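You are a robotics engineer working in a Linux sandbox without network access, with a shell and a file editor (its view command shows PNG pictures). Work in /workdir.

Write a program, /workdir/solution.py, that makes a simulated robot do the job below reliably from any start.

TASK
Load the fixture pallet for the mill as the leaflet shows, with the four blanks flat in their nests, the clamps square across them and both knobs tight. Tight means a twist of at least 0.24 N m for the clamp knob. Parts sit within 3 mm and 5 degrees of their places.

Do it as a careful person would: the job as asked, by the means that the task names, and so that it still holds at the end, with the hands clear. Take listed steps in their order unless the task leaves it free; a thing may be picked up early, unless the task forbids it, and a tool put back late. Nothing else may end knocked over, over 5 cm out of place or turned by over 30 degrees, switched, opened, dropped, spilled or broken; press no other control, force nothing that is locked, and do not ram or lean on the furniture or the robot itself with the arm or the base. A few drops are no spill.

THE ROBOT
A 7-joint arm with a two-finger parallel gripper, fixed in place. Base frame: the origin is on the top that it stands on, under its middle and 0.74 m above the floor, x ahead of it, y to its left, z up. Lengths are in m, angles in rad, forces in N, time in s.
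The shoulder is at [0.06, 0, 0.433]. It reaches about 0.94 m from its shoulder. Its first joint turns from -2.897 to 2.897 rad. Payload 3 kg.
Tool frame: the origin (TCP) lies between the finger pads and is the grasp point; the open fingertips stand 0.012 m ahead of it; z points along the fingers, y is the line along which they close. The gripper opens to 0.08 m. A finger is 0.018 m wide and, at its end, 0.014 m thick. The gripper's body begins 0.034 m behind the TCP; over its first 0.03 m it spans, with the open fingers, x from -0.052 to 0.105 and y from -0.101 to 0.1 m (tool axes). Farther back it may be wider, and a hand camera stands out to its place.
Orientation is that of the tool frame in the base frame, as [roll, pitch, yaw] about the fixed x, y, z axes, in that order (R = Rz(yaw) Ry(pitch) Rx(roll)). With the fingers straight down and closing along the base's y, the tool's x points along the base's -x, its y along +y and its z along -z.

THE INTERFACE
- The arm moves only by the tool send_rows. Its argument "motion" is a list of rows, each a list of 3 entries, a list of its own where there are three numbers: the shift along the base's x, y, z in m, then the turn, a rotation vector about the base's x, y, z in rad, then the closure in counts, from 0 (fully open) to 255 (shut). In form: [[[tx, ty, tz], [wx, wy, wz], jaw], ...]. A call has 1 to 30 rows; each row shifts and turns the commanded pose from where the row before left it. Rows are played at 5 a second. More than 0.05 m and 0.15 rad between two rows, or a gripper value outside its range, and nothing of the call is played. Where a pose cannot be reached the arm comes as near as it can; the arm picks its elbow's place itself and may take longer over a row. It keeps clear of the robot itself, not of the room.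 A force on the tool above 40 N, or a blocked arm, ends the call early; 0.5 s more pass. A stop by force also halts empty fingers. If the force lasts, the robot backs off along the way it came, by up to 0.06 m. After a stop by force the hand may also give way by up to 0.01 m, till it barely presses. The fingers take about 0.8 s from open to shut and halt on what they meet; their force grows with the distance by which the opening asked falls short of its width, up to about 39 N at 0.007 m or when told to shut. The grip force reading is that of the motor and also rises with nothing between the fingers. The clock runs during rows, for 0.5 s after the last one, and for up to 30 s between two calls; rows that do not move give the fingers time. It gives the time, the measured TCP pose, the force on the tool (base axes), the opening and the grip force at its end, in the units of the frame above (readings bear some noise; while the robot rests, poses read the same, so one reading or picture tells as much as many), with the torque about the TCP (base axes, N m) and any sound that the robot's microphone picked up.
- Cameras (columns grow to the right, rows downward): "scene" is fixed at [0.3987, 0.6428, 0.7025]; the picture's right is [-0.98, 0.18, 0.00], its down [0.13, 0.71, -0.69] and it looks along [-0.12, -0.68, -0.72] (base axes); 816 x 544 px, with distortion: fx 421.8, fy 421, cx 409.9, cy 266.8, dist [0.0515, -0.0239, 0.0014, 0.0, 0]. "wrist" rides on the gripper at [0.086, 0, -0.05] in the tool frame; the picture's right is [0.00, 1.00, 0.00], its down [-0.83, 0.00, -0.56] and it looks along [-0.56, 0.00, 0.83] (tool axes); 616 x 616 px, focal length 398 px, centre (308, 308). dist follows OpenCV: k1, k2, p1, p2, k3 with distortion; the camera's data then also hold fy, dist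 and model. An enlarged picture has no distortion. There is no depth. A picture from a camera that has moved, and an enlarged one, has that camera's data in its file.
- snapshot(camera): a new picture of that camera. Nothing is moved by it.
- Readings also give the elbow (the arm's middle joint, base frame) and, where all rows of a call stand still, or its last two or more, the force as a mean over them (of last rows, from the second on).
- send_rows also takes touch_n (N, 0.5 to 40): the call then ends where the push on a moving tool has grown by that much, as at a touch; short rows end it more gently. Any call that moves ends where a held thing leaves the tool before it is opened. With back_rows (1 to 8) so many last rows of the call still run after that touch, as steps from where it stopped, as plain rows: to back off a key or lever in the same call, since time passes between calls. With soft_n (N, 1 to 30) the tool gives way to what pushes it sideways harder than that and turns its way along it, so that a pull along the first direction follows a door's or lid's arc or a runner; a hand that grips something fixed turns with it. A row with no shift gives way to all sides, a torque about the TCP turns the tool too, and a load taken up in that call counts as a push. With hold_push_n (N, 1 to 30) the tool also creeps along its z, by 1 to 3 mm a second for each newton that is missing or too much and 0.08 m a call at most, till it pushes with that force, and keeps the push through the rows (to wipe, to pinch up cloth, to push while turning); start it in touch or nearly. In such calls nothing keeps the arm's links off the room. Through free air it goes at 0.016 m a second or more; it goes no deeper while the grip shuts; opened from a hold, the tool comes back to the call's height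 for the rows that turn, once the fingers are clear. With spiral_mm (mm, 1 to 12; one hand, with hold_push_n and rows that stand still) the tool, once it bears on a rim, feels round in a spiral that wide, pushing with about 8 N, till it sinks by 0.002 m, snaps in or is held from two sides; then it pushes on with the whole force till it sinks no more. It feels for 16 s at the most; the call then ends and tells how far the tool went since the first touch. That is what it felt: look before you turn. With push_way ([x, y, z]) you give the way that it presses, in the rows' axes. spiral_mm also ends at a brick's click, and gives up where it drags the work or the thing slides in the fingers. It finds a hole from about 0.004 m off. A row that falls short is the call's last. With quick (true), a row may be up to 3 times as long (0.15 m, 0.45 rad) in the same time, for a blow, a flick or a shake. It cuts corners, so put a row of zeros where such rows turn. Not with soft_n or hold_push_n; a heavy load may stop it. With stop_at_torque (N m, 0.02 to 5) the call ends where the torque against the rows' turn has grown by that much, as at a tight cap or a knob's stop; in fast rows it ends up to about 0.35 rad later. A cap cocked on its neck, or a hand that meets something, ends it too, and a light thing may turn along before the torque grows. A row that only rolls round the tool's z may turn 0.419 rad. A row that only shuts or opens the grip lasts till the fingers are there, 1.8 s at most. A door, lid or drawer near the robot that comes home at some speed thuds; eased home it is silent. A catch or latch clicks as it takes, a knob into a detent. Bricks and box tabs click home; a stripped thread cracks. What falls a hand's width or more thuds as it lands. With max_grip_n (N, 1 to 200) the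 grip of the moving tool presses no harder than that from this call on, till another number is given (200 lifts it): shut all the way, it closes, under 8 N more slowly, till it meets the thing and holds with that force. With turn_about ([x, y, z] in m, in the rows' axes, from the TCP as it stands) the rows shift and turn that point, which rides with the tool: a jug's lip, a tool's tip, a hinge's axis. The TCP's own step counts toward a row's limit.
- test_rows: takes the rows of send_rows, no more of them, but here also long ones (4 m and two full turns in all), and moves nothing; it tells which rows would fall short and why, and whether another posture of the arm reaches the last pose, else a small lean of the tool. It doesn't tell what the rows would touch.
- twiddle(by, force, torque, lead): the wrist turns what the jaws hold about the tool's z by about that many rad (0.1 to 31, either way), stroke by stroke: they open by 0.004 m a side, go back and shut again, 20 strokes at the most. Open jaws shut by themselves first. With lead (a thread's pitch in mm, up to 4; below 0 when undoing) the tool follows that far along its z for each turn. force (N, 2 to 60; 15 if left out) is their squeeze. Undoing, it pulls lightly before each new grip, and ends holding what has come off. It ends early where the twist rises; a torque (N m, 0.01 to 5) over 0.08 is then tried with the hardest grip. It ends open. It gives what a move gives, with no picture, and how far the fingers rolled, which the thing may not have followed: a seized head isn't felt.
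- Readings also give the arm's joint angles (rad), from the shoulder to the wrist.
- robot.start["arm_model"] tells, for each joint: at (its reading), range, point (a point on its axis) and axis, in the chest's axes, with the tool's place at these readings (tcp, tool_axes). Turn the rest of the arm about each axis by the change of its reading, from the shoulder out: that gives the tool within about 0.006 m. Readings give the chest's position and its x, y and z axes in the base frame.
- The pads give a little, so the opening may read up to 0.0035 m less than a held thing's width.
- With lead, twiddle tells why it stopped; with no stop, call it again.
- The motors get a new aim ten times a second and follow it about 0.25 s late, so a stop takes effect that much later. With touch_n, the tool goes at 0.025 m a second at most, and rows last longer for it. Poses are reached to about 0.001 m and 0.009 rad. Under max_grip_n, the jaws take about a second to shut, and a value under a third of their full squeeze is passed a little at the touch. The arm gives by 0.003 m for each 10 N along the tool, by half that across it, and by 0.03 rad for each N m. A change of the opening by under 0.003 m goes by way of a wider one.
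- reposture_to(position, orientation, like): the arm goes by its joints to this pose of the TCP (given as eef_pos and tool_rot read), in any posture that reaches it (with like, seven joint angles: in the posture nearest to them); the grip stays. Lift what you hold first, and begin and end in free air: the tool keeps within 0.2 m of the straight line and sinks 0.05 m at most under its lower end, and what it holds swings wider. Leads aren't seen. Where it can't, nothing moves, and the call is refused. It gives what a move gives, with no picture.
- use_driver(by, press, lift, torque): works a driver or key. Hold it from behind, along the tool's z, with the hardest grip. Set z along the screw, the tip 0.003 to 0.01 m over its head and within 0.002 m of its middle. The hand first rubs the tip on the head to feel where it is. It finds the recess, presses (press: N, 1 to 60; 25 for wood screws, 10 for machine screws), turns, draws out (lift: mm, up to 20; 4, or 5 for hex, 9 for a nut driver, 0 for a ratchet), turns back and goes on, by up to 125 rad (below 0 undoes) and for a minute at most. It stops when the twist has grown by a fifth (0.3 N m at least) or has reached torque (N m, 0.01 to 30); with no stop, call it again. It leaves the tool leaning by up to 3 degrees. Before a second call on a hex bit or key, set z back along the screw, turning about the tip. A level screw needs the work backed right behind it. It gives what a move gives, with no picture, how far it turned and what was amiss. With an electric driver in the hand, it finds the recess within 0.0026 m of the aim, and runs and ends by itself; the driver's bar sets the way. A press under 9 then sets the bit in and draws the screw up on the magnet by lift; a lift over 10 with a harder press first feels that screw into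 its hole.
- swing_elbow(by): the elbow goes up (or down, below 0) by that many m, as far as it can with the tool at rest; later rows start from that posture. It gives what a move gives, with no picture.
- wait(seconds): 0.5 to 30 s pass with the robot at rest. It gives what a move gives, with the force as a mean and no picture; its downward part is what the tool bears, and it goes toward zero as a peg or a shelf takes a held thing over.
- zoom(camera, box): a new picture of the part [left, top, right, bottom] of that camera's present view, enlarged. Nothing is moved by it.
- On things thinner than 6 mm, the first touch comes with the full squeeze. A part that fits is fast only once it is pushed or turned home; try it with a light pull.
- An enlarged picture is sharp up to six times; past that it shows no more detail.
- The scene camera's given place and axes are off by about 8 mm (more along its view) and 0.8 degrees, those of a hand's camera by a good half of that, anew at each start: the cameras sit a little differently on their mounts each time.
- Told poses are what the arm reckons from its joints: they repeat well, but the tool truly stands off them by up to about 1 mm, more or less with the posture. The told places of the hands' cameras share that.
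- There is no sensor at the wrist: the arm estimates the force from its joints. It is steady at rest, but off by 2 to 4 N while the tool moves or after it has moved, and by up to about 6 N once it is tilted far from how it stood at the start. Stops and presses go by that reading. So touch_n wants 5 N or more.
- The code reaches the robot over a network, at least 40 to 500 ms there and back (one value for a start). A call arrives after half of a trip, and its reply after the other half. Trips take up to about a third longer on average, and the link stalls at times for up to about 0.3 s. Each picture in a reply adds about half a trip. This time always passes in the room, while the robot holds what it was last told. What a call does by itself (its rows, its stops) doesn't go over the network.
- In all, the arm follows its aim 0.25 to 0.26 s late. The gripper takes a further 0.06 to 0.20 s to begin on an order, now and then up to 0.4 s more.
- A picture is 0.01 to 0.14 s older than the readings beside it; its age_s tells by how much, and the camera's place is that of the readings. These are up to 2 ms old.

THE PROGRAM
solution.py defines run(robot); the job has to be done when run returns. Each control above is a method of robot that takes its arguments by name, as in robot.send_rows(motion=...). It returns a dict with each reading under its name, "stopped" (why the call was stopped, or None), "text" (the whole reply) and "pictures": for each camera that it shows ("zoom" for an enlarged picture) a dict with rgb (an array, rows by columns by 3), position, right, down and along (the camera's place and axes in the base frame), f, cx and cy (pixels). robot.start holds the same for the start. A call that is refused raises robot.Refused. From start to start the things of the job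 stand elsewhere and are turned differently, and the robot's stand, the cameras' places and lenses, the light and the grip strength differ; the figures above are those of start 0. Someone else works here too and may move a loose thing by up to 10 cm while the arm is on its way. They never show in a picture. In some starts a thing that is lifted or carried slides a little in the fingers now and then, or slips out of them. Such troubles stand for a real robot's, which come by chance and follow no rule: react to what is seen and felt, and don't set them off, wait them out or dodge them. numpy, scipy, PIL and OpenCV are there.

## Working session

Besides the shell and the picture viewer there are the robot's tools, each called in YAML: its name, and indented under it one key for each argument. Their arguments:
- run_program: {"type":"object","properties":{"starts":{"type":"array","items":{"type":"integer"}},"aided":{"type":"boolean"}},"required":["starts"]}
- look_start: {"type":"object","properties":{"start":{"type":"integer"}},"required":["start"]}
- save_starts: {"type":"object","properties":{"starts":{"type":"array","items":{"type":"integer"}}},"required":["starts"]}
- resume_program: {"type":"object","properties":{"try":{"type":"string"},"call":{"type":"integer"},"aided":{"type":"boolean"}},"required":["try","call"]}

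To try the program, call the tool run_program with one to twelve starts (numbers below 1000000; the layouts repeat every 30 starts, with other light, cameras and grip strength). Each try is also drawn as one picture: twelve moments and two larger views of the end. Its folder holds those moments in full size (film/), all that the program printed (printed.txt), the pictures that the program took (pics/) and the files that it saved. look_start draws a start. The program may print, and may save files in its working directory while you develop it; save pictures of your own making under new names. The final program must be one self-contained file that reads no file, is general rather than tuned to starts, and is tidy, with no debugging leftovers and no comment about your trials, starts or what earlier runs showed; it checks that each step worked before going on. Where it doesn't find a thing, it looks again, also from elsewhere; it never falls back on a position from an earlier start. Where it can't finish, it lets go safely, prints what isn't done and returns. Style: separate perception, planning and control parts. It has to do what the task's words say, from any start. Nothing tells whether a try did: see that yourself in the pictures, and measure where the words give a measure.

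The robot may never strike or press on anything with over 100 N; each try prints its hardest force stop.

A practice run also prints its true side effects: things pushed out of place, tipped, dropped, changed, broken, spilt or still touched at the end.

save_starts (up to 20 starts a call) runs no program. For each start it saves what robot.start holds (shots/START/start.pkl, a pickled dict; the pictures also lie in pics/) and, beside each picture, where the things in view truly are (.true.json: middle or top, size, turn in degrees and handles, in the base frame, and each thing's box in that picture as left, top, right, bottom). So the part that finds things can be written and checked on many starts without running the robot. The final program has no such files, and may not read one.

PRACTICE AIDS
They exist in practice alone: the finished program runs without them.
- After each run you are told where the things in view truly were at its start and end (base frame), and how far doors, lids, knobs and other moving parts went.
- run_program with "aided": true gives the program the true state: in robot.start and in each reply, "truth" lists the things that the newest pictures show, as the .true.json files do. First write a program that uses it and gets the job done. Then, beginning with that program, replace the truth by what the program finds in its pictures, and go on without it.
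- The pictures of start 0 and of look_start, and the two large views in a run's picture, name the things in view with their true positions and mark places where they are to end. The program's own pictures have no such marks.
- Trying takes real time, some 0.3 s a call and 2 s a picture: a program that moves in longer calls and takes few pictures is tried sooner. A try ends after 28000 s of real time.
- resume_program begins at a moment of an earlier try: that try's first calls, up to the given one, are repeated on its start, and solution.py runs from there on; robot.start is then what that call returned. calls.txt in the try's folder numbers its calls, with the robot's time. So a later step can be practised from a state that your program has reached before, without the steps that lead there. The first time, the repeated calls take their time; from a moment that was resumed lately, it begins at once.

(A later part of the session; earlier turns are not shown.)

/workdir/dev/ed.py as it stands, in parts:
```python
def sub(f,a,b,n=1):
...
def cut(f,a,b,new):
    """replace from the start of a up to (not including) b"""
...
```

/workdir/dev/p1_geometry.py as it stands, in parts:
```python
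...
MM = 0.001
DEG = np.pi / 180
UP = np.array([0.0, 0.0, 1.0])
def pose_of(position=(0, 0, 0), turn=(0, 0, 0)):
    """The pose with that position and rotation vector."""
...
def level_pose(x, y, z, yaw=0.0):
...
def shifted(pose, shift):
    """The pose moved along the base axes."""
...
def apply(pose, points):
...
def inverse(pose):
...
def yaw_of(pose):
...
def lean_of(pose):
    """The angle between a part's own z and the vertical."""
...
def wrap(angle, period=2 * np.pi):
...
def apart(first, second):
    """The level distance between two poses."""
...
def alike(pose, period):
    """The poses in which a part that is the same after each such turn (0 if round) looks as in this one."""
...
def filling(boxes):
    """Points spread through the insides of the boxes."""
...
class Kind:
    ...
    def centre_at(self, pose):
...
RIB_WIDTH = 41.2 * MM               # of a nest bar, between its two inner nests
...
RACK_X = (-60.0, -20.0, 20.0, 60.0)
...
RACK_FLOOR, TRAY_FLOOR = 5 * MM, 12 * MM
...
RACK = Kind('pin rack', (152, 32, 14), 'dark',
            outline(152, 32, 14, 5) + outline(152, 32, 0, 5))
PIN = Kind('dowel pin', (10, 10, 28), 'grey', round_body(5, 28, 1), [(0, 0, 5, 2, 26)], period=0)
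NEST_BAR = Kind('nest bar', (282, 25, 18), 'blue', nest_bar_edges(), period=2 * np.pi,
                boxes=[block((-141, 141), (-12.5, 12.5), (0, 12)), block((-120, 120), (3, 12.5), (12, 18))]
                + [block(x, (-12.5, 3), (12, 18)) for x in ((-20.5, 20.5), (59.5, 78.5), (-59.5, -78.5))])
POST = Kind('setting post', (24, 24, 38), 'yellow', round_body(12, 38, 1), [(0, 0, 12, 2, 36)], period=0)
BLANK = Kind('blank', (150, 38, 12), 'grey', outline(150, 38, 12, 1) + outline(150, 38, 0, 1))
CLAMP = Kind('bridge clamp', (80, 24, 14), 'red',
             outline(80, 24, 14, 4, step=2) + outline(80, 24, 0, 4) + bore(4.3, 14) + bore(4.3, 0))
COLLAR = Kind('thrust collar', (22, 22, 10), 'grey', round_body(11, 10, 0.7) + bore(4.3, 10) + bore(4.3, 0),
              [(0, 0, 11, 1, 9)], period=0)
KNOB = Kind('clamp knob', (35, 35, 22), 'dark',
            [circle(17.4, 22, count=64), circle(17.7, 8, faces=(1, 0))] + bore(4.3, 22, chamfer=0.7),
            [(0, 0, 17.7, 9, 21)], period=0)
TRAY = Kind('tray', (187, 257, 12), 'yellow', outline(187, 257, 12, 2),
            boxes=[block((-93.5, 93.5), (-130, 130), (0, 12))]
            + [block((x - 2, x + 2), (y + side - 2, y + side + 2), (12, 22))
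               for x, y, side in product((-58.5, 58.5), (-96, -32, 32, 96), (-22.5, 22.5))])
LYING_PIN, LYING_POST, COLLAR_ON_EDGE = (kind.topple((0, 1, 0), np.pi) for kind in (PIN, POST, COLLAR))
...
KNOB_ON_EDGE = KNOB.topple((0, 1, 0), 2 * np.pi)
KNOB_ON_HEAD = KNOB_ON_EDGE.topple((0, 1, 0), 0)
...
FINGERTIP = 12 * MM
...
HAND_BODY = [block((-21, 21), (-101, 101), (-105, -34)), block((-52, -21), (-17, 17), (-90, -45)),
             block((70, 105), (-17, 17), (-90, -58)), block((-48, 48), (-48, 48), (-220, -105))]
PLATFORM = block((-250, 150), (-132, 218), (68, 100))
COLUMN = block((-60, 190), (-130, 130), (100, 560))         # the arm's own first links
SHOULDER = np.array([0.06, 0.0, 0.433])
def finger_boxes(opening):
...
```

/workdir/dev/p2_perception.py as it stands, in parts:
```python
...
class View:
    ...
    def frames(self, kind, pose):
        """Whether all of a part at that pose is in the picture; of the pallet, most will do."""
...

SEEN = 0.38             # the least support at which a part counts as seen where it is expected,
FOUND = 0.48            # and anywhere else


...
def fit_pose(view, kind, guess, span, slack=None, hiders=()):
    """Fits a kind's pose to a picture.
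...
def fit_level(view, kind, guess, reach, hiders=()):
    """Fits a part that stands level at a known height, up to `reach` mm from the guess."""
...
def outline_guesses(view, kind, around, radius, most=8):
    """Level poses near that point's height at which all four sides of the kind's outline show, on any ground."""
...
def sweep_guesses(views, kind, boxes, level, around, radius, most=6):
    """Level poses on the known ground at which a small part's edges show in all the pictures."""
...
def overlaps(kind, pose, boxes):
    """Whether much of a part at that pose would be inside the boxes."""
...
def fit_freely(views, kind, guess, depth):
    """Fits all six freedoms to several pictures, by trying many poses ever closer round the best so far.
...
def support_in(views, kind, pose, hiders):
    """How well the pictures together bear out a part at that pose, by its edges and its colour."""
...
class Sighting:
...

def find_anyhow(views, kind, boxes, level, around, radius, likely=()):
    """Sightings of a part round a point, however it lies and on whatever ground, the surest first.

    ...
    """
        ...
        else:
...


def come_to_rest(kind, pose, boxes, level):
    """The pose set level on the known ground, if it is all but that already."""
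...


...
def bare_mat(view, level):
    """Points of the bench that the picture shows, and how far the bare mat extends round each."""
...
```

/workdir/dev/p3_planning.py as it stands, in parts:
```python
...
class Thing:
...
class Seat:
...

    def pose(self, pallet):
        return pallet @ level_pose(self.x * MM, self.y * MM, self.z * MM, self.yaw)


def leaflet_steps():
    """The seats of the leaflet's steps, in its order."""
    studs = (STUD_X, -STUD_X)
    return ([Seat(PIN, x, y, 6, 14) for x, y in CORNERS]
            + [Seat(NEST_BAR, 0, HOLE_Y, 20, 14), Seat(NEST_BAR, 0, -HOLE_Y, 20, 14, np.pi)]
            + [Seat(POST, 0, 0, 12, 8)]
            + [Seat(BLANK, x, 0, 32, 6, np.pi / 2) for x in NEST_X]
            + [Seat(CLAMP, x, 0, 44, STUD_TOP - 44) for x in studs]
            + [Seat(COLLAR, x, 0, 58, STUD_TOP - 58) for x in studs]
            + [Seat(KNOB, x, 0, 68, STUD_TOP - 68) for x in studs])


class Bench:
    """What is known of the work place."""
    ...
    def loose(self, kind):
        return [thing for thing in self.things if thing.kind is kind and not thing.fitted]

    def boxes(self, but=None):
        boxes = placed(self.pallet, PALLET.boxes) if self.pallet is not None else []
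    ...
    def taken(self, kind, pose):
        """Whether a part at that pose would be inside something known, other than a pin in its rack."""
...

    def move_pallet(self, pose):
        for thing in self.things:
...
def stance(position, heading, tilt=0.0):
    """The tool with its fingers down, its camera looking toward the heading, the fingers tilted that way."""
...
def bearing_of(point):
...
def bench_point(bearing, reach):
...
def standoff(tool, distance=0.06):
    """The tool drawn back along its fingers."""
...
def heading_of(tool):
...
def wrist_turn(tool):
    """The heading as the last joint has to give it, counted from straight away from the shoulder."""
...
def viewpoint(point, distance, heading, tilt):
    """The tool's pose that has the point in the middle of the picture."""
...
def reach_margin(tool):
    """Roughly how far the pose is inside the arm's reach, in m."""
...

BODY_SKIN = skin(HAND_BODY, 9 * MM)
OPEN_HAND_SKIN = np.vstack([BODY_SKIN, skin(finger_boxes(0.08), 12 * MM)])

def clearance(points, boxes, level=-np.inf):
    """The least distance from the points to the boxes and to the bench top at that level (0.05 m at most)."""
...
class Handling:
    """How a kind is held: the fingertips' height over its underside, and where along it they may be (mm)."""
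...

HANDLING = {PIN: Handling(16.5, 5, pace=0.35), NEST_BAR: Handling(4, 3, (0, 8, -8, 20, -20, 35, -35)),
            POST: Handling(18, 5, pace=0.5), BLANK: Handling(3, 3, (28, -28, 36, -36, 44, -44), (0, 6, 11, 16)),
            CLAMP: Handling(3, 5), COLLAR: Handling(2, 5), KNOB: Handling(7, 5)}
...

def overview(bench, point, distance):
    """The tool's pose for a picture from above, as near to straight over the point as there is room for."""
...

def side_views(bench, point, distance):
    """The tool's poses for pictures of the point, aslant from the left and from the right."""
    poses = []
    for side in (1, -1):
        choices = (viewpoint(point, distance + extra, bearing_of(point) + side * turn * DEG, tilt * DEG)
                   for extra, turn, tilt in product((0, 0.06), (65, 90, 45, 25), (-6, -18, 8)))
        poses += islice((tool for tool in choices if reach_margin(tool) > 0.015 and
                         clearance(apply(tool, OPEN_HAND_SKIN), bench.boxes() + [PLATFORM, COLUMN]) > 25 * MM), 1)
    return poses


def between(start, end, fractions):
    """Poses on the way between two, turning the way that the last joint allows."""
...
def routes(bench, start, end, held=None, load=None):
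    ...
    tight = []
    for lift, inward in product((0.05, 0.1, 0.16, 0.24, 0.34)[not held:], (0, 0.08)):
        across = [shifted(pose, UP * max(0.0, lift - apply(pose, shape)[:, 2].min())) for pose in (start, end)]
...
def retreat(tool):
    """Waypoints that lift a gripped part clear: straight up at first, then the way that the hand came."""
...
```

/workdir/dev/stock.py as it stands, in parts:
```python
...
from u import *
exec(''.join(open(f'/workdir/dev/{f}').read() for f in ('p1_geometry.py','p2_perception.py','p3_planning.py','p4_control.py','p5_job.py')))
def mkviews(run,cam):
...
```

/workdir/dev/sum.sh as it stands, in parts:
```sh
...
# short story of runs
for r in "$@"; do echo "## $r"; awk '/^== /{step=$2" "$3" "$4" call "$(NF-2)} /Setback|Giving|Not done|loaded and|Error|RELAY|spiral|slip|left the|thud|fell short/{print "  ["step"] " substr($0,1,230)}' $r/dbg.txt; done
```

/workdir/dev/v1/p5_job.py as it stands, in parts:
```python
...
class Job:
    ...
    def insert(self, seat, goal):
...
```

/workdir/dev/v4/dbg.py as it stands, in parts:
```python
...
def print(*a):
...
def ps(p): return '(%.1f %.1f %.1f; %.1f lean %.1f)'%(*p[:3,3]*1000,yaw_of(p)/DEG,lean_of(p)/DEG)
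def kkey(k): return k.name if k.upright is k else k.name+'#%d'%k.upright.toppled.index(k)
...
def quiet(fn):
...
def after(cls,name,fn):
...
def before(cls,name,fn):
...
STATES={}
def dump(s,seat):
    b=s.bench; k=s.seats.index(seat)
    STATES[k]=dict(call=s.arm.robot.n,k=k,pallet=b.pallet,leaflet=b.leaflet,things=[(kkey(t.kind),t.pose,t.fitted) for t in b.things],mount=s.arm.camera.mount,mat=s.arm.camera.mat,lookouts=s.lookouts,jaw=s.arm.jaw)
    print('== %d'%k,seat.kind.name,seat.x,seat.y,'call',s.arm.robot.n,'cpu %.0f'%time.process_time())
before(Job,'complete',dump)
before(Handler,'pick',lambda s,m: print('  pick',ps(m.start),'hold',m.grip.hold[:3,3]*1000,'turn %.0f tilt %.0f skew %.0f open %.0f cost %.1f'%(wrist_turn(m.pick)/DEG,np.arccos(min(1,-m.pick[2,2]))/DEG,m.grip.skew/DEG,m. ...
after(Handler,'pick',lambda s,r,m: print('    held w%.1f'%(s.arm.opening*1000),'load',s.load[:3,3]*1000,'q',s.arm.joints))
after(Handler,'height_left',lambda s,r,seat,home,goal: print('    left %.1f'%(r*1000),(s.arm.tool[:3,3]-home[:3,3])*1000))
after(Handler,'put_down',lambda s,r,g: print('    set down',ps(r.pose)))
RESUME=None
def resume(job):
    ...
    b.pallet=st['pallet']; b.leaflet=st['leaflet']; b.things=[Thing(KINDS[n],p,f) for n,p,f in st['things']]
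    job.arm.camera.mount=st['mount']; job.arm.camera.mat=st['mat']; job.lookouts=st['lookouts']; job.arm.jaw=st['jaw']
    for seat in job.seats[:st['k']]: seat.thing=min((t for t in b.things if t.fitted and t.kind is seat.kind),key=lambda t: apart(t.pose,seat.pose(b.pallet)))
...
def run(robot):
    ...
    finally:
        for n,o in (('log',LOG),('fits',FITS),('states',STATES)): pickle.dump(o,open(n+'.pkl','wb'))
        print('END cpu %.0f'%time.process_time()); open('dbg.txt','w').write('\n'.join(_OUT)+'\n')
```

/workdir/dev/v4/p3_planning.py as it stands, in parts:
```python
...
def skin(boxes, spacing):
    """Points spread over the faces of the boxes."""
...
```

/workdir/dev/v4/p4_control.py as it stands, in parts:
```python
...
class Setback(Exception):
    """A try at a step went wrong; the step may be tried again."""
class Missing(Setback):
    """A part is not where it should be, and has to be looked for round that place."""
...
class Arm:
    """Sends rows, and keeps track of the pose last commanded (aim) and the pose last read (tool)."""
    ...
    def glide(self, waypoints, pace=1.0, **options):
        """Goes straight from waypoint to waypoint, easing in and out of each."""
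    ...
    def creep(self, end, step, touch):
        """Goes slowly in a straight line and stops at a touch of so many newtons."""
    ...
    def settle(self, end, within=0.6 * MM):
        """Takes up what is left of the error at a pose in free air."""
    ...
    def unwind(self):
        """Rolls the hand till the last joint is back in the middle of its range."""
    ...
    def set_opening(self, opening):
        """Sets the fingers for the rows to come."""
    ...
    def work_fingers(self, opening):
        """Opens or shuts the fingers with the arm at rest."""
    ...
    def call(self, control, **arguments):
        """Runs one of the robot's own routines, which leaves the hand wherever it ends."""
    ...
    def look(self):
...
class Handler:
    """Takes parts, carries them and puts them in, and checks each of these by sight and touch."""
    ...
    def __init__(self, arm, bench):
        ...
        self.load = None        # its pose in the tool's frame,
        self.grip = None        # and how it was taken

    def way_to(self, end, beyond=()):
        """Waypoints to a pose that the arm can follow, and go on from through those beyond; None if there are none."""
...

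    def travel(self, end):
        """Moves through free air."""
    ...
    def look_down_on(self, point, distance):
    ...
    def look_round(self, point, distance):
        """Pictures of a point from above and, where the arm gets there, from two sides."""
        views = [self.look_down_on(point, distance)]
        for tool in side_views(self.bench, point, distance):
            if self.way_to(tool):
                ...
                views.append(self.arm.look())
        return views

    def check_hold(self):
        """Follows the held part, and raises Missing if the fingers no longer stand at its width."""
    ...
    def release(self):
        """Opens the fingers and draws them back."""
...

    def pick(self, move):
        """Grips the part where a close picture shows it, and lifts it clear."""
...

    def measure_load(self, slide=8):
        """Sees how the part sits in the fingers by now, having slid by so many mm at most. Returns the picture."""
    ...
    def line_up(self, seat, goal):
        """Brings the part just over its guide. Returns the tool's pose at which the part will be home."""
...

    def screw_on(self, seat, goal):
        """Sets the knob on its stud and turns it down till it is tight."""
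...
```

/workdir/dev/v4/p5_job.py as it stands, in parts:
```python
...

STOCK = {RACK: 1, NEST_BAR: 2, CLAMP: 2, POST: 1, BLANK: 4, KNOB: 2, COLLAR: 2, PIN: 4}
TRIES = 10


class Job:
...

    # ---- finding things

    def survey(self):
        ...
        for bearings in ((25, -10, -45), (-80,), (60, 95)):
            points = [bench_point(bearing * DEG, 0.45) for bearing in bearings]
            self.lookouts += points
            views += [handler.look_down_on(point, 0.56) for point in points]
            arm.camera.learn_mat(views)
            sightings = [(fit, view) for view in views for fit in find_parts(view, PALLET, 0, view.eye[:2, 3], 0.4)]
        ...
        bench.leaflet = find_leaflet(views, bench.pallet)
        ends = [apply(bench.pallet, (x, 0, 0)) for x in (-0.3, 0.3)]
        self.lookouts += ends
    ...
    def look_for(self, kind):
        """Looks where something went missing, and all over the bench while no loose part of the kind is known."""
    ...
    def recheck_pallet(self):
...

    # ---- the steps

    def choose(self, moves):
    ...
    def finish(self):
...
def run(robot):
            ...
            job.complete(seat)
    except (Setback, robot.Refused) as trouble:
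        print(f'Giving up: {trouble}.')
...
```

View /workdir/m1.png

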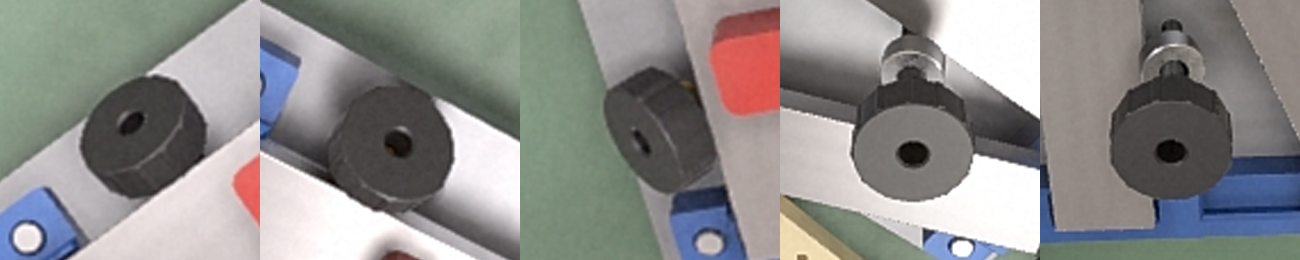

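```bash
cd /workdir/dev; python3 - <<'P'
from ed import *
f='p2_perception.py'
cut(f,"def find_anyhow(","def come_to_rest",'''def leaning_guesses(kind, centre):
    """Poses of a small part with its middle at that point, leaning every way."""
    return [level_pose(*centre, yaw * DEG) @ pose_of(turn=(0, lean * DEG, 0)) @ pose_of(-kind.height / 2 * UP)
            for yaw in range(0, 360, 45) for lean in ((30, -30) if kind.period > np.pi else (30,))]


def find_anyhow(views, kind, boxes, level, around, radius, likely=()):
    """Sightings of a part round a point, however it lies and on whatever ground, the surest first.

    `boxes` are the things already known; `likely` are upright poses in which a hole or a stud may hold it.
    """
    def sight(lie, guesses):
        for guess in guesses:
            pose = fit_freely(views, lie, guess, 0.035 if kind.period else 0.012)
            if lean_of(pose) < 50 * DEG and not overlaps(lie, pose, boxes):
                pose = come_to_rest(lie, pose, boxes, level)
                sightings.append(Sighting(lie, pose, support_in(views, lie, pose, boxes) - 0.1 * lean_of(pose)))

    sightings = [Sighting(kind, pose, support_in(views, kind, pose, boxes) + 0.04) for pose in likely]
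    for lie in (kind, *kind.toppled):
        if kind.period:
            guesses = outline_guesses(views[0], lie, around, radius, 8 if kind is BLANK else 3)
            sight(lie, [turned for guess in guesses for turned in (alike(guess, np.pi) if kind is NEST_BAR else [guess])])
        else:
            sight(lie, sweep_guesses(views, lie, boxes, level, around, radius, 6 if radius > CLOSE else 2))
    if not kind.period and radius <= CLOSE and all(sighting.support < SURE for sighting in sightings):
        for lie in (kind, *kind.toppled):
            sight(lie, leaning_guesses(lie, around))
    return sorted(sightings, key=lambda sighting: -sighting.support)


''')
sub(f,'''FOUND = 0.48            # and anywhere else
''','''FOUND = 0.48            # anywhere else,
SURE = 0.7              # and beyond doubt
CLOSE = 0.015           # the radius of a close search
''')
sub(f,"counts as seen where it is expected,","counts as seen where it is expected,")

f='p3_planning.py'
sub(f,'''    def pose(self, pallet):
        return pallet @ level_pose(self.x * MM, self.y * MM, self.z * MM, self.yaw)
''','''    def pose(self, pallet):
        return pallet @ level_pose(self.x * MM, self.y * MM, self.z * MM, self.yaw)

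    def goal_near(self, pallet, pose):
        """Of the poses in which the part is home, the one that is most like the given one."""
        return min(alike(self.pose(pallet), self.kind.period), key=lambda goal: np.abs(goal - pose).sum())

    def holds(self, pallet, kind, pose):
        """Whether a part at that pose is home."""
        off = inverse(self.goal_near(pallet, pose)) @ pose
        rise = apply(off, filling(kind.boxes))[:, 2] - filling(kind.boxes)[:, 2]
        return (kind is self.kind and np.linalg.norm(off[:2, 3]) < 2.5 * MM and np.abs(rise).max() < 2.2 * MM
                and (not kind.period or abs(yaw_of(off)) < 3.5 * DEG))
''')
sub(f,"if thing.kind is kind and not thing.fitted]","if thing.kind.upright is kind and not thing.fitted]")
sub(f,'''    def move_pallet(self''','''    def holders(self, seat):
        """The poses at which a hole or a stud may have caught a part that fell."""
        if seat.kind is PIN:
            holes = [rack.pose @ pose_of((x * MM, 0, RACK_FLOOR)) for rack in self.loose(RACK) for x in RACK_X]
            return [seat.pose(self.pallet)] + [hole for hole in holes if not self.taken(PIN, hole)]
        heights = np.arange(0, seat.lead_in + 1, 1.5) if seat.kind in (COLLAR, KNOB) else [0]
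        return [shifted(seat.pose(self.pallet), height * MM * UP) for height in heights]

    def move_pallet(self''')
sub(f,"BODY_SKIN = skin(HAND_BODY, 9 * MM)\n",'''@cache
def finger_skin(opening):
    return skin(finger_boxes(opening), 5 * MM)


BODY_SKIN = skin(HAND_BODY, 9 * MM)
''')
cut(f,"HANDLING = {PIN","def overview(",'''HANDLING = {PIN: Handling(16.5, 5, pace=0.35), NEST_BAR: Handling(3, 3, (0, 8, -8, 20, -20, 35, -35)),
            POST: Handling(18, 5, pace=0.5), BLANK: Handling(2, 3, (28, -28, 36, -36, 44, -44), (0, 6, 11, 16)),
            CLAMP: Handling(2, 5), COLLAR: Handling(2, 5), KNOB: Handling(7, 5)}
HANDLING.update({lie: Handling(max(1.3, lie.size[2] / 2 - 9), 5, pace=0.4) for kind in HANDLING for lie in kind.toppled})

# A fallen part is stood up by taking it with the hand laid far back, and putting it down with the hand laid forward.
TURNING_TILT = -52 * DEG
TURNING_HOLDS = {LYING_PIN: (11, 0, 15.8), LYING_POST: (8, 0, 17), KNOB_ON_EDGE: (14, 0, 19), KNOB_ON_HEAD: (6, 0, 16)}


@dataclass
class Grip:
    hold: np.ndarray            # the tool in the part's frame
    width: float                # of the part between the pads
    opening: float              # of the fingers as they come and go
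    cost: float

    def for_part(self, figures):
        """Six figures meant for fingers that close along the part's y, as they hold for this grip."""
        return np.array(figures)[[1, 0, 2, 4, 3, 5]] if abs(self.hold[0, 1]) > 0.9 else figures


def grips(kind, offsets, tilts, rises=(0,), lengthwise=False):
    """Ways to grip a part from above, the fingers closing along its y, or lengthwise along its x."""
    handling = HANDLING[kind]
    width = kind.length if lengthwise else kind.width
    headings = (0, np.pi) if kind.period > np.pi else (0,)
    plays = (handling.play, 1.7 if kind.period else 2.5)
    for heading, offset, tilt, rise, play in product(headings, offsets, tilts, rises, plays):
        lean = abs(tilt) * DEG
        height = (handling.tips + rise) * MM + FINGERTIP * np.cos(lean) + 9 * MM * np.sin(lean)
        hold = level_pose(0, 0, 0, heading + lengthwise * np.pi / 2) @ stance((offset * MM, 0, height), 0, tilt * DEG)
        yield Grip(hold, width, width + 2 * play * MM,
                   abs(offset) / 20 + abs(tilt) / 10 + rise / 2 + lengthwise + (play < handling.play))


def usual_grips(kind):
    return list(grips(kind, HANDLING[kind].offsets, HANDLING[kind].tilts))


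def rib_grips():
    """Grips on a nest bar's middle rib. They are shallow, but the hand takes no room beside the bar."""
    return [Grip(stance((0, -7 * MM, 12.8 * MM + FINGERTIP), heading), RIB_WIDTH, RIB_WIDTH + 7 * MM, 6.0)
            for heading in (-np.pi / 2, np.pi / 2)]


def turning_grips(kind):
    return [Grip(stance(np.array(TURNING_HOLDS[kind]) * MM, 0, TURNING_TILT), kind.width, kind.width + 10 * MM, 0.0)
            for _ in range(kind in TURNING_HOLDS)]


def all_grips(kind):
    """Grips that will do to bring a part to a free spot."""
    far = np.clip(kind.size[0] / 2 - 9, 5, 69) if kind.period else 0
    tilts, rises = (0, -15, -28, -40, 15, 28), (0, 0.3 * (kind.waist / MM - HANDLING[kind].tips))
    choices = list(grips(kind, sorted({0, far / 2, -far / 2, far, -far}), tilts, rises))
    if kind.period and kind.length < 0.06:
        choices += grips(kind, (0, 5, -5), tilts, rises, lengthwise=True)
    return choices + (rib_grips() if kind is NEST_BAR else [])


def strain(bench, thing, tool, opening):
    """What it costs to have the open hand at that pose: near nothing with room all round, inf if it can't be."""
    margin = reach_margin(tool)
    if margin < 0.004:
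        return np.inf
    boxes, body, fingers = bench.boxes(but=thing), apply(tool, BODY_SKIN), apply(tool, finger_skin(opening))
    if clearance(body, [PLATFORM]) < 10 * MM or clearance(fingers, boxes, bench.level) < -0.5 * MM:
        return np.inf
    body_room = clearance(body, boxes, bench.level)
    if body_room < -1 * MM:
        return np.inf
    finger_room = clearance(fingers + 4 * MM * UP, boxes)
    return (4 * np.exp(-finger_room / (2 * MM)) + 4 * np.exp(-body_room / (4 * MM)) + 4 * np.exp(-margin / 0.02)
            + abs(wrist_turn(tool)) / np.pi)


@dataclass
class Move:
    """A part taken with a grip and put down at a goal."""
    thing: Thing
    start: np.ndarray           # the part's pose, turned as the grip takes it
    grip: Grip
    cost: float
    goal: np.ndarray = None

    @property
    def pick(self):
        return self.start @ self.grip.hold

    @property
    def path(self):
        return [standoff(self.pick), self.pick, *retreat(self.pick)]


@dataclass
class Stroke:
    """The shut fingertips brought down on a part, or beside it, and moved by a level shift."""
    thing: Thing
    tool: np.ndarray
    shift: np.ndarray
    cost: float

    @property
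    def path(self):
        end = shifted(self.tool, self.shift)
        return [standoff(self.tool), self.tool, end, *retreat(end)]


@dataclass
class Place:
    """A pose at which to put a part down, and the hand's path in doing so and in taking it again."""
    pose: np.ndarray
    path: list
    cost: float


def ranked(choices):
    return sorted((choice for choice in choices if np.isfinite(choice.cost)), key=lambda choice: choice.cost)


def picks(bench, thing, choices):
    """The ways to take a part with one of the grips, the best first."""
    return ranked(Move(thing, start, grip, grip.cost + strain(bench, thing, start @ grip.hold, grip.opening))
                  for grip in choices for start in alike(thing.pose, thing.kind.period))


def moves_to_seat(bench, thing, seat):
    """Ways to take an upright part straight to its seat, the best first."""
    kind = seat.kind
    beside = kind is NEST_BAR and apart(thing.pose, seat.pose(bench.pallet)) < 0.06
    moves = []
    for grip in usual_grips(kind) + (rib_grips() if beside else []) if thing.kind is kind else ():
        takes = picks(bench, thing, [grip])
        for goal in alike(seat.pose(bench.pallet), kind.period) if takes else ():
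            put = goal @ grip.hold
            cost = strain(bench, thing, put, grip.opening)
            moves += [replace(take, goal=goal, cost=take.cost + cost + abs(wrist_turn(put) - wrist_turn(take.pick)) / 6)
                      for take in takes]
    return ranked(moves)


def is_cramped(bench, thing, seat):
    """Whether the hand has no room at the seat with any of the usual grips."""
    return all(np.isinf(strain(bench, thing, goal @ grip.hold, grip.opening))
               for grip in usual_grips(seat.kind) for goal in alike(seat.pose(bench.pallet), seat.kind.period))


def strokes(bench, thing, point, shift, cost):
    """Ways to have the lowest of the shut fingertips at the point, and to move them by the shift."""
    for turn, tilt in product((0, 45, -45, 90, 180), (0, -25, -43, 25, 40)):
        tool = stance((0, 0, 0), bearing_of(point) + turn * DEG, tilt * DEG)
        tips = apply(tool, finger_skin(0.0))
        tool = shifted(tool, point - tips[tips[:, 2] < tips[:, 2].min() + 0.1 * MM].mean(axis=0))
        hardest = max(strain(bench, thing, shifted(tool, shift * fraction), 0.0) for fraction in (0, 0.5, 1))
        yield Stroke(thing, tool, shift, cost + abs(tilt) / 25 + hardest)


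def drags(bench, thing):
    """Ways to draw a part to where it has more room, by pressing lightly on its top. The best come first."""
    kind, boxes = thing.kind, bench.boxes(but=thing)
    body = apply(thing.pose, skin(kind.boxes, 8 * MM)) + 4 * MM * UP
    ways = []
    for length, angle in product((0.06, 0.025), np.arange(0, 360, 30) * DEG):
        shift = length * np.array([np.cos(angle), np.sin(angle), 0])
        rooms = [clearance(body + shift * fraction, boxes) for fraction in (0, 0.15, 0.4, 0.7, 1)]
        reach = np.linalg.norm((thing.pose[:3, 3] + shift - SHOULDER)[:2])
        if min(rooms) > min(rooms[0], 2 * MM) - 1 * MM:
            ways.append((60 * max(abs(reach - 0.45) - 0.15, 0) - 100 * min(rooms[-1], 0.03) - 10 * length, shift))
    far = max(0.0, min(kind.length / 2 - 0.012, 0.069))
    return ranked(stroke for cost, shift in sorted(ways, key=lambda way: way[0])[:3] for offset in {0.0, far, -far}
                  for stroke in strokes(bench, thing, apply(thing.pose, (offset, 0, kind.height)), shift,
                                        cost + 30 * abs(offset)))


def tip_overs(bench, thing):
    """Ways to push a part that stands on its edge back onto its underside, the best first."""
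    kind, choices = thing.kind, []
    depth = abs(kind.way_back @ (kind.length, kind.width, 0))
    for pose in alike(thing.pose, kind.period):
        way = pose[:3, :3] @ kind.way_back * (1, 1, 0)
        body = apply(pose, skin(kind.boxes, 8 * MM)) + 4 * MM * UP
        if min(clearance(body + way * kind.height * fraction, bench.boxes(but=thing)) for fraction in (0.5, 1, 1.3)) > 0:
            point = apply(pose, (kind.height - 4 * MM) * UP) - way * (depth / 2 + 0.021)
            choices += strokes(bench, thing, point, way * (0.012 + kind.height), 0.0)
    return ranked(choices)


def resting_places(bench, thing, hold, opening, points, room):
    """Places on the bare mat at which a part is easy to take again, the best first."""
    kind = thing.kind
    reach = np.linalg.norm(points[:, :2] - SHOULDER[:2], axis=1)
    merit = np.minimum(room, kind.length / 2 + 0.05) - np.maximum(np.abs(reach - 0.46) - 0.06, 0)
    merit -= 0.03 * np.linalg.norm(points - thing.pose[:3, 3], axis=1)
    merit[room < max(kind.width, kind.height) / 2 + 0.02] = -np.inf
    places, outside = [], skin(kind.boxes, 12 * MM)
    while len(places) < 100 and np.isfinite(merit.max()):
        spot = points[merit.argmax()]
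        for pose in alike(level_pose(*spot), 0):
            put = pose @ hold
            body = clearance(apply(pose, outside), bench.boxes(but=thing))
            cost = strain(bench, thing, put, opening) - 100 * merit.max() - 30 * body if body > 10 * MM else np.inf
            path = [shifted(put, 0.015 * UP), put, standoff(put)]
            if np.isfinite(cost) and kind in TURNING_HOLDS:
                cost, path = min(((cost + strain(bench, thing, start @ grip.hold, grip.opening),
                                   path + Move(thing, start, grip, 0.0).path)
                                  for grip in turning_grips(kind) for start in alike(pose, kind.period or np.pi / 2)),
                                 key=lambda choice: choice[0])
            places += ranked([Place(pose, path, cost)])
        merit[np.linalg.norm(points - spot, axis=1) < 0.05] = -np.inf
    return ranked(places)


''')
cut(f,"def side_views(","def between(",'''def side_views(bench, point, distance, side):
    """The tool's poses for a picture of the point aslant from the left (1) or the right (-1), the best first."""
    for extra, turn, tilt in product((0, 0.06, 0.14), (65, 90, 45, 25, 140), (-6, -18, 8, -45)):
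        tool = viewpoint(point, distance + extra, bearing_of(point) + side * turn * DEG, tilt * DEG)
        if reach_margin(tool) > 0.015 and clearance(apply(tool, OPEN_HAND_SKIN),
                                                    bench.boxes() + [PLATFORM, COLUMN]) > 25 * MM:
            yield tool


''')
sub(f,"(0.05, 0.1, 0.16, 0.24, 0.34)[not held:], (0, 0.08))","(0.04, 0.06, 0.1, 0.16, 0.24, 0.34)[0 if held else 2:], (0, 0.08))")

f='p4_control.py'
sub(f,'''        self.grip = None        # and how it was taken
''','''        self.grip = None        # and how it was taken
        self.blocked = []       # poses that the fingers were kept from reaching
''')
sub(f,'''    def travel(self, end):''','''    def choose(self, choices):
        """The first of the moves, strokes or places whose path the arm can follow, or None."""
        tried = []
        for choice in choices:
            start, contact, *rest = choice.path
            if len(tried) < 30 and not any(np.allclose(contact, pose, atol=3 * MM) for pose in tried + self.blocked):
                tried.append(contact)
                if self.way_to(start, [contact, *rest]):
                    return choice
        return None

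    def travel(self, end):''')
cut(f,"        for tool in side_views(","        return views",'''        for side in (1, -1):
            tool = next(filter(self.way_to, islice(side_views(self.bench, point, distance, side), 0, 12, 1)), None)
            if tool is not None:
                self.travel(tool)
                views.append(self.arm.look())
''')
sub(f,"side), 0, 12, 1))","side), 8))")
cut(f,"    def pick(self, move):","    def measure_load",'''    def reach_for(self, tool, gap):
        """Brings the fingers along themselves to a pose, feeling their way over the last stretch."""
        arm, near = self.arm, standoff(tool, gap)
        if not arm.glide([near], 0.4):
            arm.settle(near)
            arm.creep(tool, 3 * MM, 8)
        return np.linalg.norm(arm.tool[:3, 3] - tool[:3, 3])

    def grasp(self, move):
        """Grips the part where a close picture shows it."""
        arm, thing, kind, hold = self.arm, move.thing, move.thing.kind, move.grip.hold
        others = self.bench.boxes(but=thing)
        arm.set_opening(move.grip.opening)
        self.travel(standoff(move.pick))
        fit = fit_level(arm.look(), kind, move.start, 5, others)
        if fit.support < SEEN or abs(wrap(yaw_of(fit.pose) - yaw_of(move.start))) > 15 * DEG:
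            raise Missing(thing, 'is not where it was')
        self.grip = move.grip
        if self.reach_for(fit.pose @ hold, (hold[2, 3] - kind.height - 0.018) / hold[2, 2]) > 2.5 * MM:
            self.blocked.append(move.pick)
            self.release()
            raise Missing(thing, 'could not be reached by the fingers')
        arm.work_fingers(0)
        self.held, self.load = thing, inverse(arm.tool) @ fit.pose
        self.check_hold()
        span = move.grip.for_part((3, 2, 0, 0, 0, 2 if kind.period else 0))
        fit = fit_pose(arm.look(), kind, thing.pose, span, hiders=others)
        if fit.support > SEEN:
            self.load = inverse(arm.tool) @ fit.pose

    def pick(self, move):
        """Grips the part and lifts it clear."""
        self.grasp(move)
        self.arm.glide(retreat(self.arm.aim), 0.3)
        self.check_hold()

''')
cut(f,"    def screw_on(self","",'''    def set_on(self, seat, goal):
        """Sets the knob on the end of its stud, and keeps the fingers on it."""
        self.arm.creep(self.line_up(seat, goal), 0.7 * MM, 7)
        self.check_hold()

    def tighten(self, goal):
        """Turns the held knob down its stud till it is tight, and lets go."""
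        arm, knob, self.held = self.arm, self.held, None
        home = (goal @ self.grip.hold)[:3, 3]
        knob.pose, tight = goal, False
        for _ in range(8):
            stopped = arm.call('twiddle', by=31, lead=self.THREAD_LEAD, torque=self.TIGHT)['stopped']
            arm.work_fingers(max(arm.opening, KNOB.width + 12 * MM))
            tight = 'torque asked for' in (stopped or '')
            if tight:
                break
            arm.settle(stance((*home[:2], max(arm.tool[2, 3], home[2])), heading_of(arm.tool)))
        arm.glide([standoff(arm.aim)], 0.4)
        arm.unwind()
        if not tight:
            raise Missing(knob, 'did not screw down tight')

    def turn_to(self, goal):
        """Turns the held part on its stud without lifting it, and lets go."""
        self.arm.creep(goal @ inverse(self.load), 2 * MM, 15)
        self.arm.settle(goal @ inverse(self.load))
        self.check_hold()
        self.release()

    def free_ground(self):
        """Looks for bare mat within easy reach."""
        bearing = bearing_of(self.bench.pallet[:3, 3]) - 35 * DEG
        return bare_mat(self.look_down_on(bench_point(bearing, 0.44), 0.45), self.bench.level)

    def set_down(self, ground):
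        """Puts the held part down on the mat."""
        place = self.choose(resting_places(self.bench, self.held, inverse(self.load), self.grip.opening, *ground))
        if not place:
            raise Setback(f'there is no room to put the {self.held.kind.name} down')
        self.put_down(place.pose)

    def put_down(self, goal):
        """Lowers the held part onto level ground, and lets go."""
        self.travel(shifted(goal, 0.015 * UP) @ inverse(self.load))
        self.arm.creep(shifted(goal, -4 * MM * UP) @ inverse(self.load), 1.2 * MM, 7)
        self.check_hold()
        self.held.pose = goal
        self.release()

    def turn_back(self):
        """Counts the held part as what a quarter turn back makes of it, so that it will be put down that way."""
        kind = self.held.kind
        self.held.kind, self.load = kind.righted, self.load @ kind.frame @ inverse(kind.righted.frame)
        self.check_hold()

    def stroke(self, stroke):
        """Draws a part along, or pushes it over, with the shut fingertips."""
        arm = self.arm
        arm.set_opening(0)
        self.travel(standoff(stroke.tool))
        self.blocked.append(stroke.tool)
        arm.creep(standoff(stroke.tool, 6 * MM), 5 * MM, 8)
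        if np.linalg.norm(arm.tool[:3, 3] - stroke.tool[:3, 3]) < 8 * MM:
            arm.creep(shifted(stroke.tool, -stroke.press * UP), 1 * MM, 6)
        arm.creep(shifted(arm.aim, stroke.shift - 0.25 * stroke.press * UP), 4 * MM, 15)
        arm.glide(retreat(arm.aim), 0.4)
        stroke.thing.pose = shifted(stroke.thing.pose, stroke.shift)
''')
f='p3_planning.py'
sub(f,'''    shift: np.ndarray
    cost: float

    @property
    def path(self):
        end''','''    shift: np.ndarray
    press: float                # how much farther down they may feel for the part's top
    cost: float

    @property
    def path(self):
        end''')
sub(f,"def strokes(bench, thing, point, shift, cost):","def strokes(bench, thing, point, shift, press, cost):")
sub(f,"Stroke(thing, tool, shift, cost +","Stroke(thing, tool, shift, press, cost +")
sub(f,'''kind.height)), shift,
                                        cost + 30''','''kind.height)), shift,
                                        3 * MM, cost + 30''')
sub(f,"(0.012 + kind.height), 0.0)","(0.012 + kind.height), 0.0, 0.0)")
P
grep -n "TRIES\|^class\|    def " p5_job.py | head -30
```

```text
8:TRIES = 10
11:class Job:
12:    def __init__(self, robot):
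21:    def survey(self):
54:    def take_stock(self, views):
63:            def wanted():
70:    def sightings(self, kind, views):
81:    def look_for(self, kind):
92:    def recheck_pallet(self):
104:    def choose(self, moves):
114:    def plan(self, seat):
142:    def is_seated(self, view, seat, thing, support=SEEN):
149:    def fell_into(self, seat):
164:    def fit_part(self, seat):
187:    def complete(self, seat):
188:        for _ in range(TRIES):
198:    def finish(self):
```

```bash
cd /workdir/dev; python3 - <<'P'
from ed import *
f='p2_perception.py'
sub(f,"around, radius, likely=()):","around, radius, likely, hints=()):")
sub(f,'''may hold it.
    """
    def sight''','''may hold it;
    `hints` are sightings in earlier pictures.
    """
    def sight''')
sub(f,'''    for lie in (kind, *kind.toppled):
        if kind.period:
            guesses''','''    for hint in hints:
        sight(hint.kind, [hint.pose])
    for lie in (kind, *kind.toppled):
        if kind.period:
            guesses''')
sub(f,"It has to be looked for","It has to be looked for",0) if 0 else None
sub(f,'''    return sorted(sightings, key=lambda sighting: -sighting.support)


def come_to_rest''','''    best = []
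    for sighting in sorted(sightings, key=lambda sighting: -sighting.support):
        if all(np.linalg.norm(sighting.centre - other.centre) > 0.025 for other in best):
            best.append(sighting)
    return best


def come_to_rest''')
sub(f,'''    pose: np.ndarray
    support: float


def leaning''','''    pose: np.ndarray
    support: float

    @property
    def centre(self):
        return self.kind.centre_at(self.pose)


def leaning''')
f='p3_planning.py'
sub(f,'''    def boxes(self, but=None):''','''    def lacks(self, kind):
        return sum(thing.kind.upright is kind for thing in self.things) < STOCK[kind]

    def is_on_mat(self, thing):
        return lean_of(thing.pose) < 5 * DEG and thing.pose[2, 3] < self.level + 4 * MM

    def boxes(self, but=None):''')
sub(f,'''def leaflet_steps():''','''STOCK = {RACK: 1, NEST_BAR: 2, CLAMP: 2, POST: 1, BLANK: 4, KNOB: 2, COLLAR: 2, PIN: 4}


def leaflet_steps():''')
sub(f,'''def side_views(''','''def search_spots(bench, centre):
    """The point, and rings of points round it that are on the bench and within sight of the hand."""
    rings = [centre + radius * np.array([np.cos(angle), np.sin(angle), 0]) for radius, count in ((0.23, 6), (0.44, 12))
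             for angle in bearing_of(centre) + np.pi + np.arange(count) * 2 * np.pi / count]
    return [centre] + [spot for spot in rings if 0.15 < spot[0] and np.linalg.norm((spot - SHOULDER)[:2]) < 0.88
                       and clearance(spot[None] + 0.1 * UP, bench.leaflet) > 0.01]


def side_views(''')
f='p5_job.py'
cut(f,"STOCK = {","    # ---- finding things",'''class Stuck(Exception):
    """The job cannot go on."""


class Job:
    TRIES = 30              # at one step, counting each thing done to make a part easier to take

    def __init__(self, robot):
        self.arm, self.bench = Arm(robot), Bench()
        self.handler = Handler(self.arm, self.bench)
        self.seats = leaflet_steps()
        self.last_seen = {}     # for each kind of which a part has gone missing, where that was
        self.stray = None       # a part that was found out of place; it is used first

''')
sub(f,'''            points = [bench_point(bearing * DEG, 0.45) for bearing in bearings]
            self.lookouts += points
            views += [handler.look_down_on(point, 0.56) for point in points]
''','''            views += [handler.look_down_on(bench_point(bearing * DEG, 0.45), 0.56) for bearing in bearings]
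''')
cut(f,"        ends = [apply(bench.pallet","    def sightings(self",'''        self.take_stock(views + [handler.look_down_on(apply(bench.pallet, (x, 0, 0)), 0.42) for x in (-0.3, 0.3)])
        blanks = [thing.pose for thing in bench.loose(BLANK) if thing.pose[2, 3] > bench.level + TRAY_FLOOR / 2]
        if len(blanks) == STOCK[BLANK]:
            middle = np.mean(blanks, axis=0)[:2, 3]
            bench.things.append(Thing(TRAY, level_pose(*middle, bench.level, yaw_of(blanks[0]))))

    def lose(self, thing):
        self.bench.things.remove(thing)
        self.last_seen[thing.kind.upright] = thing.pose[:3, 3]

    def take_stock(self, views):
        """Forgets the loose things that the pictures do not bear out, and adds those that they show."""
        bench = self.bench
        for thing in list(bench.things):
            seeing = [view for view in views if view.frames(thing.kind, thing.pose)]
            if seeing and not thing.fitted and thing is not self.stray and all(
                    fit_level(view, thing.kind, thing.pose, 2, bench.boxes(but=thing)).support < SEEN for view in seeing):
                self.lose(thing)
        for kind in STOCK:
            for pose in self.sightings(kind, views) if bench.lacks(kind) else ():
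                if bench.lacks(kind) and not bench.taken(kind, pose):
                    bench.things.append(Thing(kind, pose))

''')
cut(f,"    def look_for(self","    def recheck_pallet",'''    def identify(self, views, seat, spot):
        """The part for the seat that the pictures show out of place round the spot, borne out from close by; or None."""
        bench, kind = self.bench, seat.kind

        def find(pictures, around, radius, hints=()):
            likely = [pose for pose in bench.holders(seat) if np.linalg.norm((pose[:3, 3] - around)[:2]) < radius]
            return find_anyhow(pictures, kind, bench.boxes(), bench.level, around, radius, likely, hints)

        for sighting in find(views, spot, 0.16)[:3]:
            if sighting.support > 0.25 and not (kind.period and sighting.support > SURE):
                close = self.handler.look_round(sighting.centre, 0.15 + 0.7 * kind.length)
                sighting = next(iter(find(close, sighting.centre, CLOSE, [sighting])), None)
            if sighting and sighting.support > FOUND:
                return Thing(sighting.kind, sighting.pose)
        return None

    def search(self, seat):
        """Looks for a missing part where it was last seen, and then ever farther round."""
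        bench, kind = self.bench, seat.kind
        centre = np.r_[self.last_seen.pop(kind, bench.pallet[:3, 3])[:2], bench.level + 0.022]
        for distance, spot in product((0.33, 0.27), search_spots(bench, centre)):
            if not bench.lacks(kind) or (distance < 0.33 and bench.loose(kind)):
                break
            try:
                views = self.handler.look_round(spot, distance)
                self.stray = self.identify(views, seat, spot)
            except Setback:
                continue
            bench.things += [self.stray] if self.stray else []
            self.take_stock(views[:1])
        self.last_seen.pop(kind, None)
        if not bench.loose(kind):
            raise Stuck(f'no loose {kind.name} was found')

''')
cut(f,"    # ---- the steps","    def finish(self",'''    # ---- making a part easier to take; each of these tells whether it could be done

    def relay(self, thing):
        """Brings the part to a free spot as it is."""
        move = self.handler.choose(picks(self.bench, thing, all_grips(thing.kind)))
        if move:
            ground = self.handler.free_ground()
            self.handler.pick(move)
            self.handler.set_down(ground)
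        return bool(move)

    def stand_up(self, thing):
        move = self.handler.choose(picks(self.bench, thing, turning_grips(thing.kind)))
        if move:
            ground = self.handler.free_ground()
            self.handler.pick(move)
            self.handler.turn_back()
            self.handler.set_down(ground)
        return bool(move)

    def nudge(self, choices):
        stroke = self.handler.choose(choices)
        if stroke:
            self.handler.stroke(stroke)
            self.lose(stroke.thing)
        return bool(stroke)

    def tip_over(self, thing):
        on_edge = thing.kind is not thing.kind.upright and thing.kind not in TURNING_HOLDS
        return on_edge and self.bench.is_on_mat(thing) and self.nudge(tip_overs(self.bench, thing))

    def drag(self, thing):
        return self.nudge(drags(self.bench, thing))

    def lay_beside(self, thing, seat):
        """Lays a nest bar beside a seat that is so near the leaflet that the bar has to go in by its rib."""
        move = (seat.kind is NEST_BAR and is_cramped(self.bench, thing, seat)
                and self.handler.choose(moves_to_seat(self.bench, thing, replace(seat, y=0.48 * seat.y))))
        if move:
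            self.handler.pick(move)
            self.handler.put_down(move.goal)
        return bool(move)

    def ease(self, things, seat, attempt):
        for thing in things:
            slides = thing.kind is seat.kind and thing.kind.period and self.bench.is_on_mat(thing) and attempt % 3 < 2
            remedies = [self.stand_up, self.tip_over] + ([self.drag, self.relay] if slides else [self.relay, self.drag])
            if self.lay_beside(thing, seat) or any(remedy(thing) for remedy in remedies):
                self.stray = thing
                return
        self.stray = None
        self.handler.blocked.clear()
        raise Setback(f'the {seat.kind.name} lies where the fingers cannot get at it')

    # ---- the steps

    def is_seated(self, view, seat, thing):
        kind = seat.kind
        fit = fit_pose(view, kind, seat.goal_near(self.bench.pallet, thing.pose),
                       (4, 4, 0, 0, 0, 4 if kind.period else 0), hiders=self.bench.boxes(but=thing))
        return fit.support > SEEN and seat.holds(self.bench.pallet, kind, fit.pose)

    def square_clamp(self, x):
        """Makes sure that the clamp on the stud at that x is square, before its knob locks it."""
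        bench, handler = self.bench, self.handler
        seat = next(seat for seat in self.seats if seat.kind is CLAMP and seat.x == x)
        clamp, goal = seat.thing, seat.goal_near(bench.pallet, seat.thing.pose)
        for _ in range(4):
            view = handler.look_down_on(goal[:3, 3], 0.22)
            fit = max((fit_level(view, CLAMP, goal @ level_pose(0, 0, 0, turn * DEG), 3, bench.boxes(but=clamp))
                       for turn in sorted(range(-88, 90, 8), key=abs)), key=lambda fit: round(fit.support, 1))
            if fit.support < SEEN or abs(wrap(yaw_of(fit.pose) - yaw_of(goal))) < 2.5 * DEG:
                clamp.pose = goal
                return
            clamp.pose = fit.pose
            move = handler.choose(ranked(
                replace(move, cost=move.cost + strain(bench, clamp, seat.goal_near(bench.pallet, move.start)
                                                      @ move.grip.hold, move.grip.opening))
                for move in picks(bench, clamp, all_grips(CLAMP))))
            if not move:
                break
            try:
                handler.grasp(move)
                handler.turn_to(seat.goal_near(bench.pallet, move.start))
            except Missing as setback:
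                print(f'Setback: {setback}.')
        raise Setback('the bridge clamp is not square')

    def advance(self, seat, attempt):
        """One try at a step: fits the part, or else does what has to be done before it can be fitted."""
        bench, handler, kind = self.bench, self.handler, seat.kind
        if handler.held:
            self.stray = handler.held
            handler.set_down(handler.free_ground())
            self.recheck_pallet()
        if bench.lacks(kind) and (kind in self.last_seen or not bench.loose(kind)):
            self.search(seat)
        things = [self.stray] if self.stray in bench.loose(kind) else bench.loose(kind)
        thing = things[0]
        if kind is KNOB:
            self.square_clamp(seat.x)
        if kind is KNOB and any(seat.holds(bench.pallet, thing.kind, shifted(thing.pose, -rise * MM * UP))
                                for rise in (0, 4, 8)):
            move = handler.choose(picks(bench, thing, usual_grips(KNOB)))
            if not move:
                raise Setback('the hand has no room at the clamp knob')
            handler.grasp(move)
            handler.tighten(seat.pose(bench.pallet))
        elif not seat.holds(bench.pallet, thing.kind, thing.pose):
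            move = handler.choose(ranked(move for thing in things for move in moves_to_seat(bench, thing, seat)))
            if not move:
                return self.ease(things, seat, attempt)
            thing = move.thing
            handler.pick(move)
            if kind is KNOB:
                handler.set_on(seat, move.goal)
                handler.tighten(move.goal)
            else:
                handler.insert(seat, move.goal)
                handler.release()
            thing.pose = move.goal
            if not self.is_seated(self.arm.look(), seat, thing):
                raise Missing(thing, 'is not seen in its place')
        thing.pose, thing.fitted, seat.thing = seat.goal_near(bench.pallet, thing.pose), True, thing

    def complete(self, seat):
        for attempt in range(self.TRIES):
            try:
                self.advance(seat, attempt)
            except Setback as setback:
                print(f'Setback: {setback}.')
                if isinstance(setback, Missing):
                    self.lose(setback.thing)
            if seat.thing:
                return
        raise Stuck(f'the {seat.kind.name} could not be fitted')

''')
sub(f,"except (Setback, robot.Refused) as trouble:","except (Setback, Stuck, robot.Refused) as trouble:")
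f='dbg.py'
sub(f,"lookouts=s.lookouts,","")
sub(f,"job.lookouts=st['lookouts']; ","")
sub(f,"'turn %.0f tilt %.0f skew %.0f open %.0f cost %.1f'%(wrist_turn(m.pick)/DEG,np.arccos(min(1,-m.pick[2,2]))/DEG,m.grip.skew/DEG,","kkey(m.thing.kind),'turn %.0f tilt %.0f open %.0f cost %.1f'%(wrist_turn(m.pick)/DEG,np.arccos(min(1,-m.pick[2,2]))/DEG,")
sub(f,"before(Handler,'pick',","before(Handler,'grasp',")
sub(f,"after(Handler,'put_down',lambda s,r,g: print('    set down',ps(r.pose)))",'''after(Handler,'put_down',lambda s,r,g: print('    set down',ps(g)))
before(Handler,'stroke',lambda s,k: print('  STROKE',kkey(k.thing.kind),ps(k.thing.pose),'tool',k.tool[:3,3]*1000,k.tool[:3,2],'shift',k.shift*1000,'press',k.press,'cost %.1f'%k.cost))
SEARCHES=[]; _find=quiet(find_anyhow)
def find_anyhow(views,kind,boxes,level,around,radius,likely,hints=()):
    t=time.process_time(); r=_find(views,kind,boxes,level,around,radius,likely,hints)
    SEARCHES.append(dict(views=[v.n for v in views],kind=kkey(kind),boxes=boxes,level=level,around=around,radius=radius,likely=likely,hints=[(kkey(h.kind),h.pose) for h in hints],mount=views[0].camera.mount,mat=views[0].camera.mat,found=[(kkey(x.kind),x.pose,x.support) for x in r[:3]]))
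    print('  FIND %d'%(len(SEARCHES)-1),'v%d'%len(views),'at (%.0f,%.0f) r%.0f'%(*around[:2]*1000,radius*1000),'%.0fs:'%(time.process_time()-t),' '.join('%s(%.0f,%.0f,%.0f l%.0f)%.2f'%(kkey(x.kind).split()[-1],*x.centre*1000,lean_of(x.pose)/DEG,x.support) for x in r[:3]))
    return r
_sq=Job.square_clamp
def square_clamp(s,x):
    global fit_level
    old=fit_level; fit_level=quiet(old)
    try: return _sq(s,x)
    finally: fit_level=old
Job.square_clamp=square_clamp''')
sub(f,"('states',STATES))","('states',STATES),('searches',SEARCHES))")
sub('sum.sh',"RELAY|","RELAY|DROP|FIND|STROKE|")
P
python3 - <<'P'
import re
s=open('/workdir/dev/sum.sh').read()
s=s.replace('''substr($0,1,230)''','''substr($0,1,170)''').replace('''step=$2" "$3" "$4" call "$(NF-2)''','''step=$2''').replace('|spiral|slip|left the|thud|fell short','|spiral_mm|fell short')
open('/workdir/dev/sum.sh','w').write(s)
P
cat sum.sh; ./resume.sh 018_start12 3; sed -n '/def finish/,$p' p5_job.py | head -5
```

```text
#!/bin/bash
# short story of runs
for r in "$@"; do echo "## $r"; awk '/^== /{step=$2} /Setback|Giving|Not done|loaded and|Error|RELAY|DROP|FIND|STROKE|spiral_mm|fell short/{print "  ["step"] " substr($0,1,170)}' $r/dbg.txt; done
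call 108
    def finish(self):
        """Lets go of anything held, takes the hand clear, and says what is not done."""
        arm, handler = self.arm, self.handler
        try:
            if handler.held:
```

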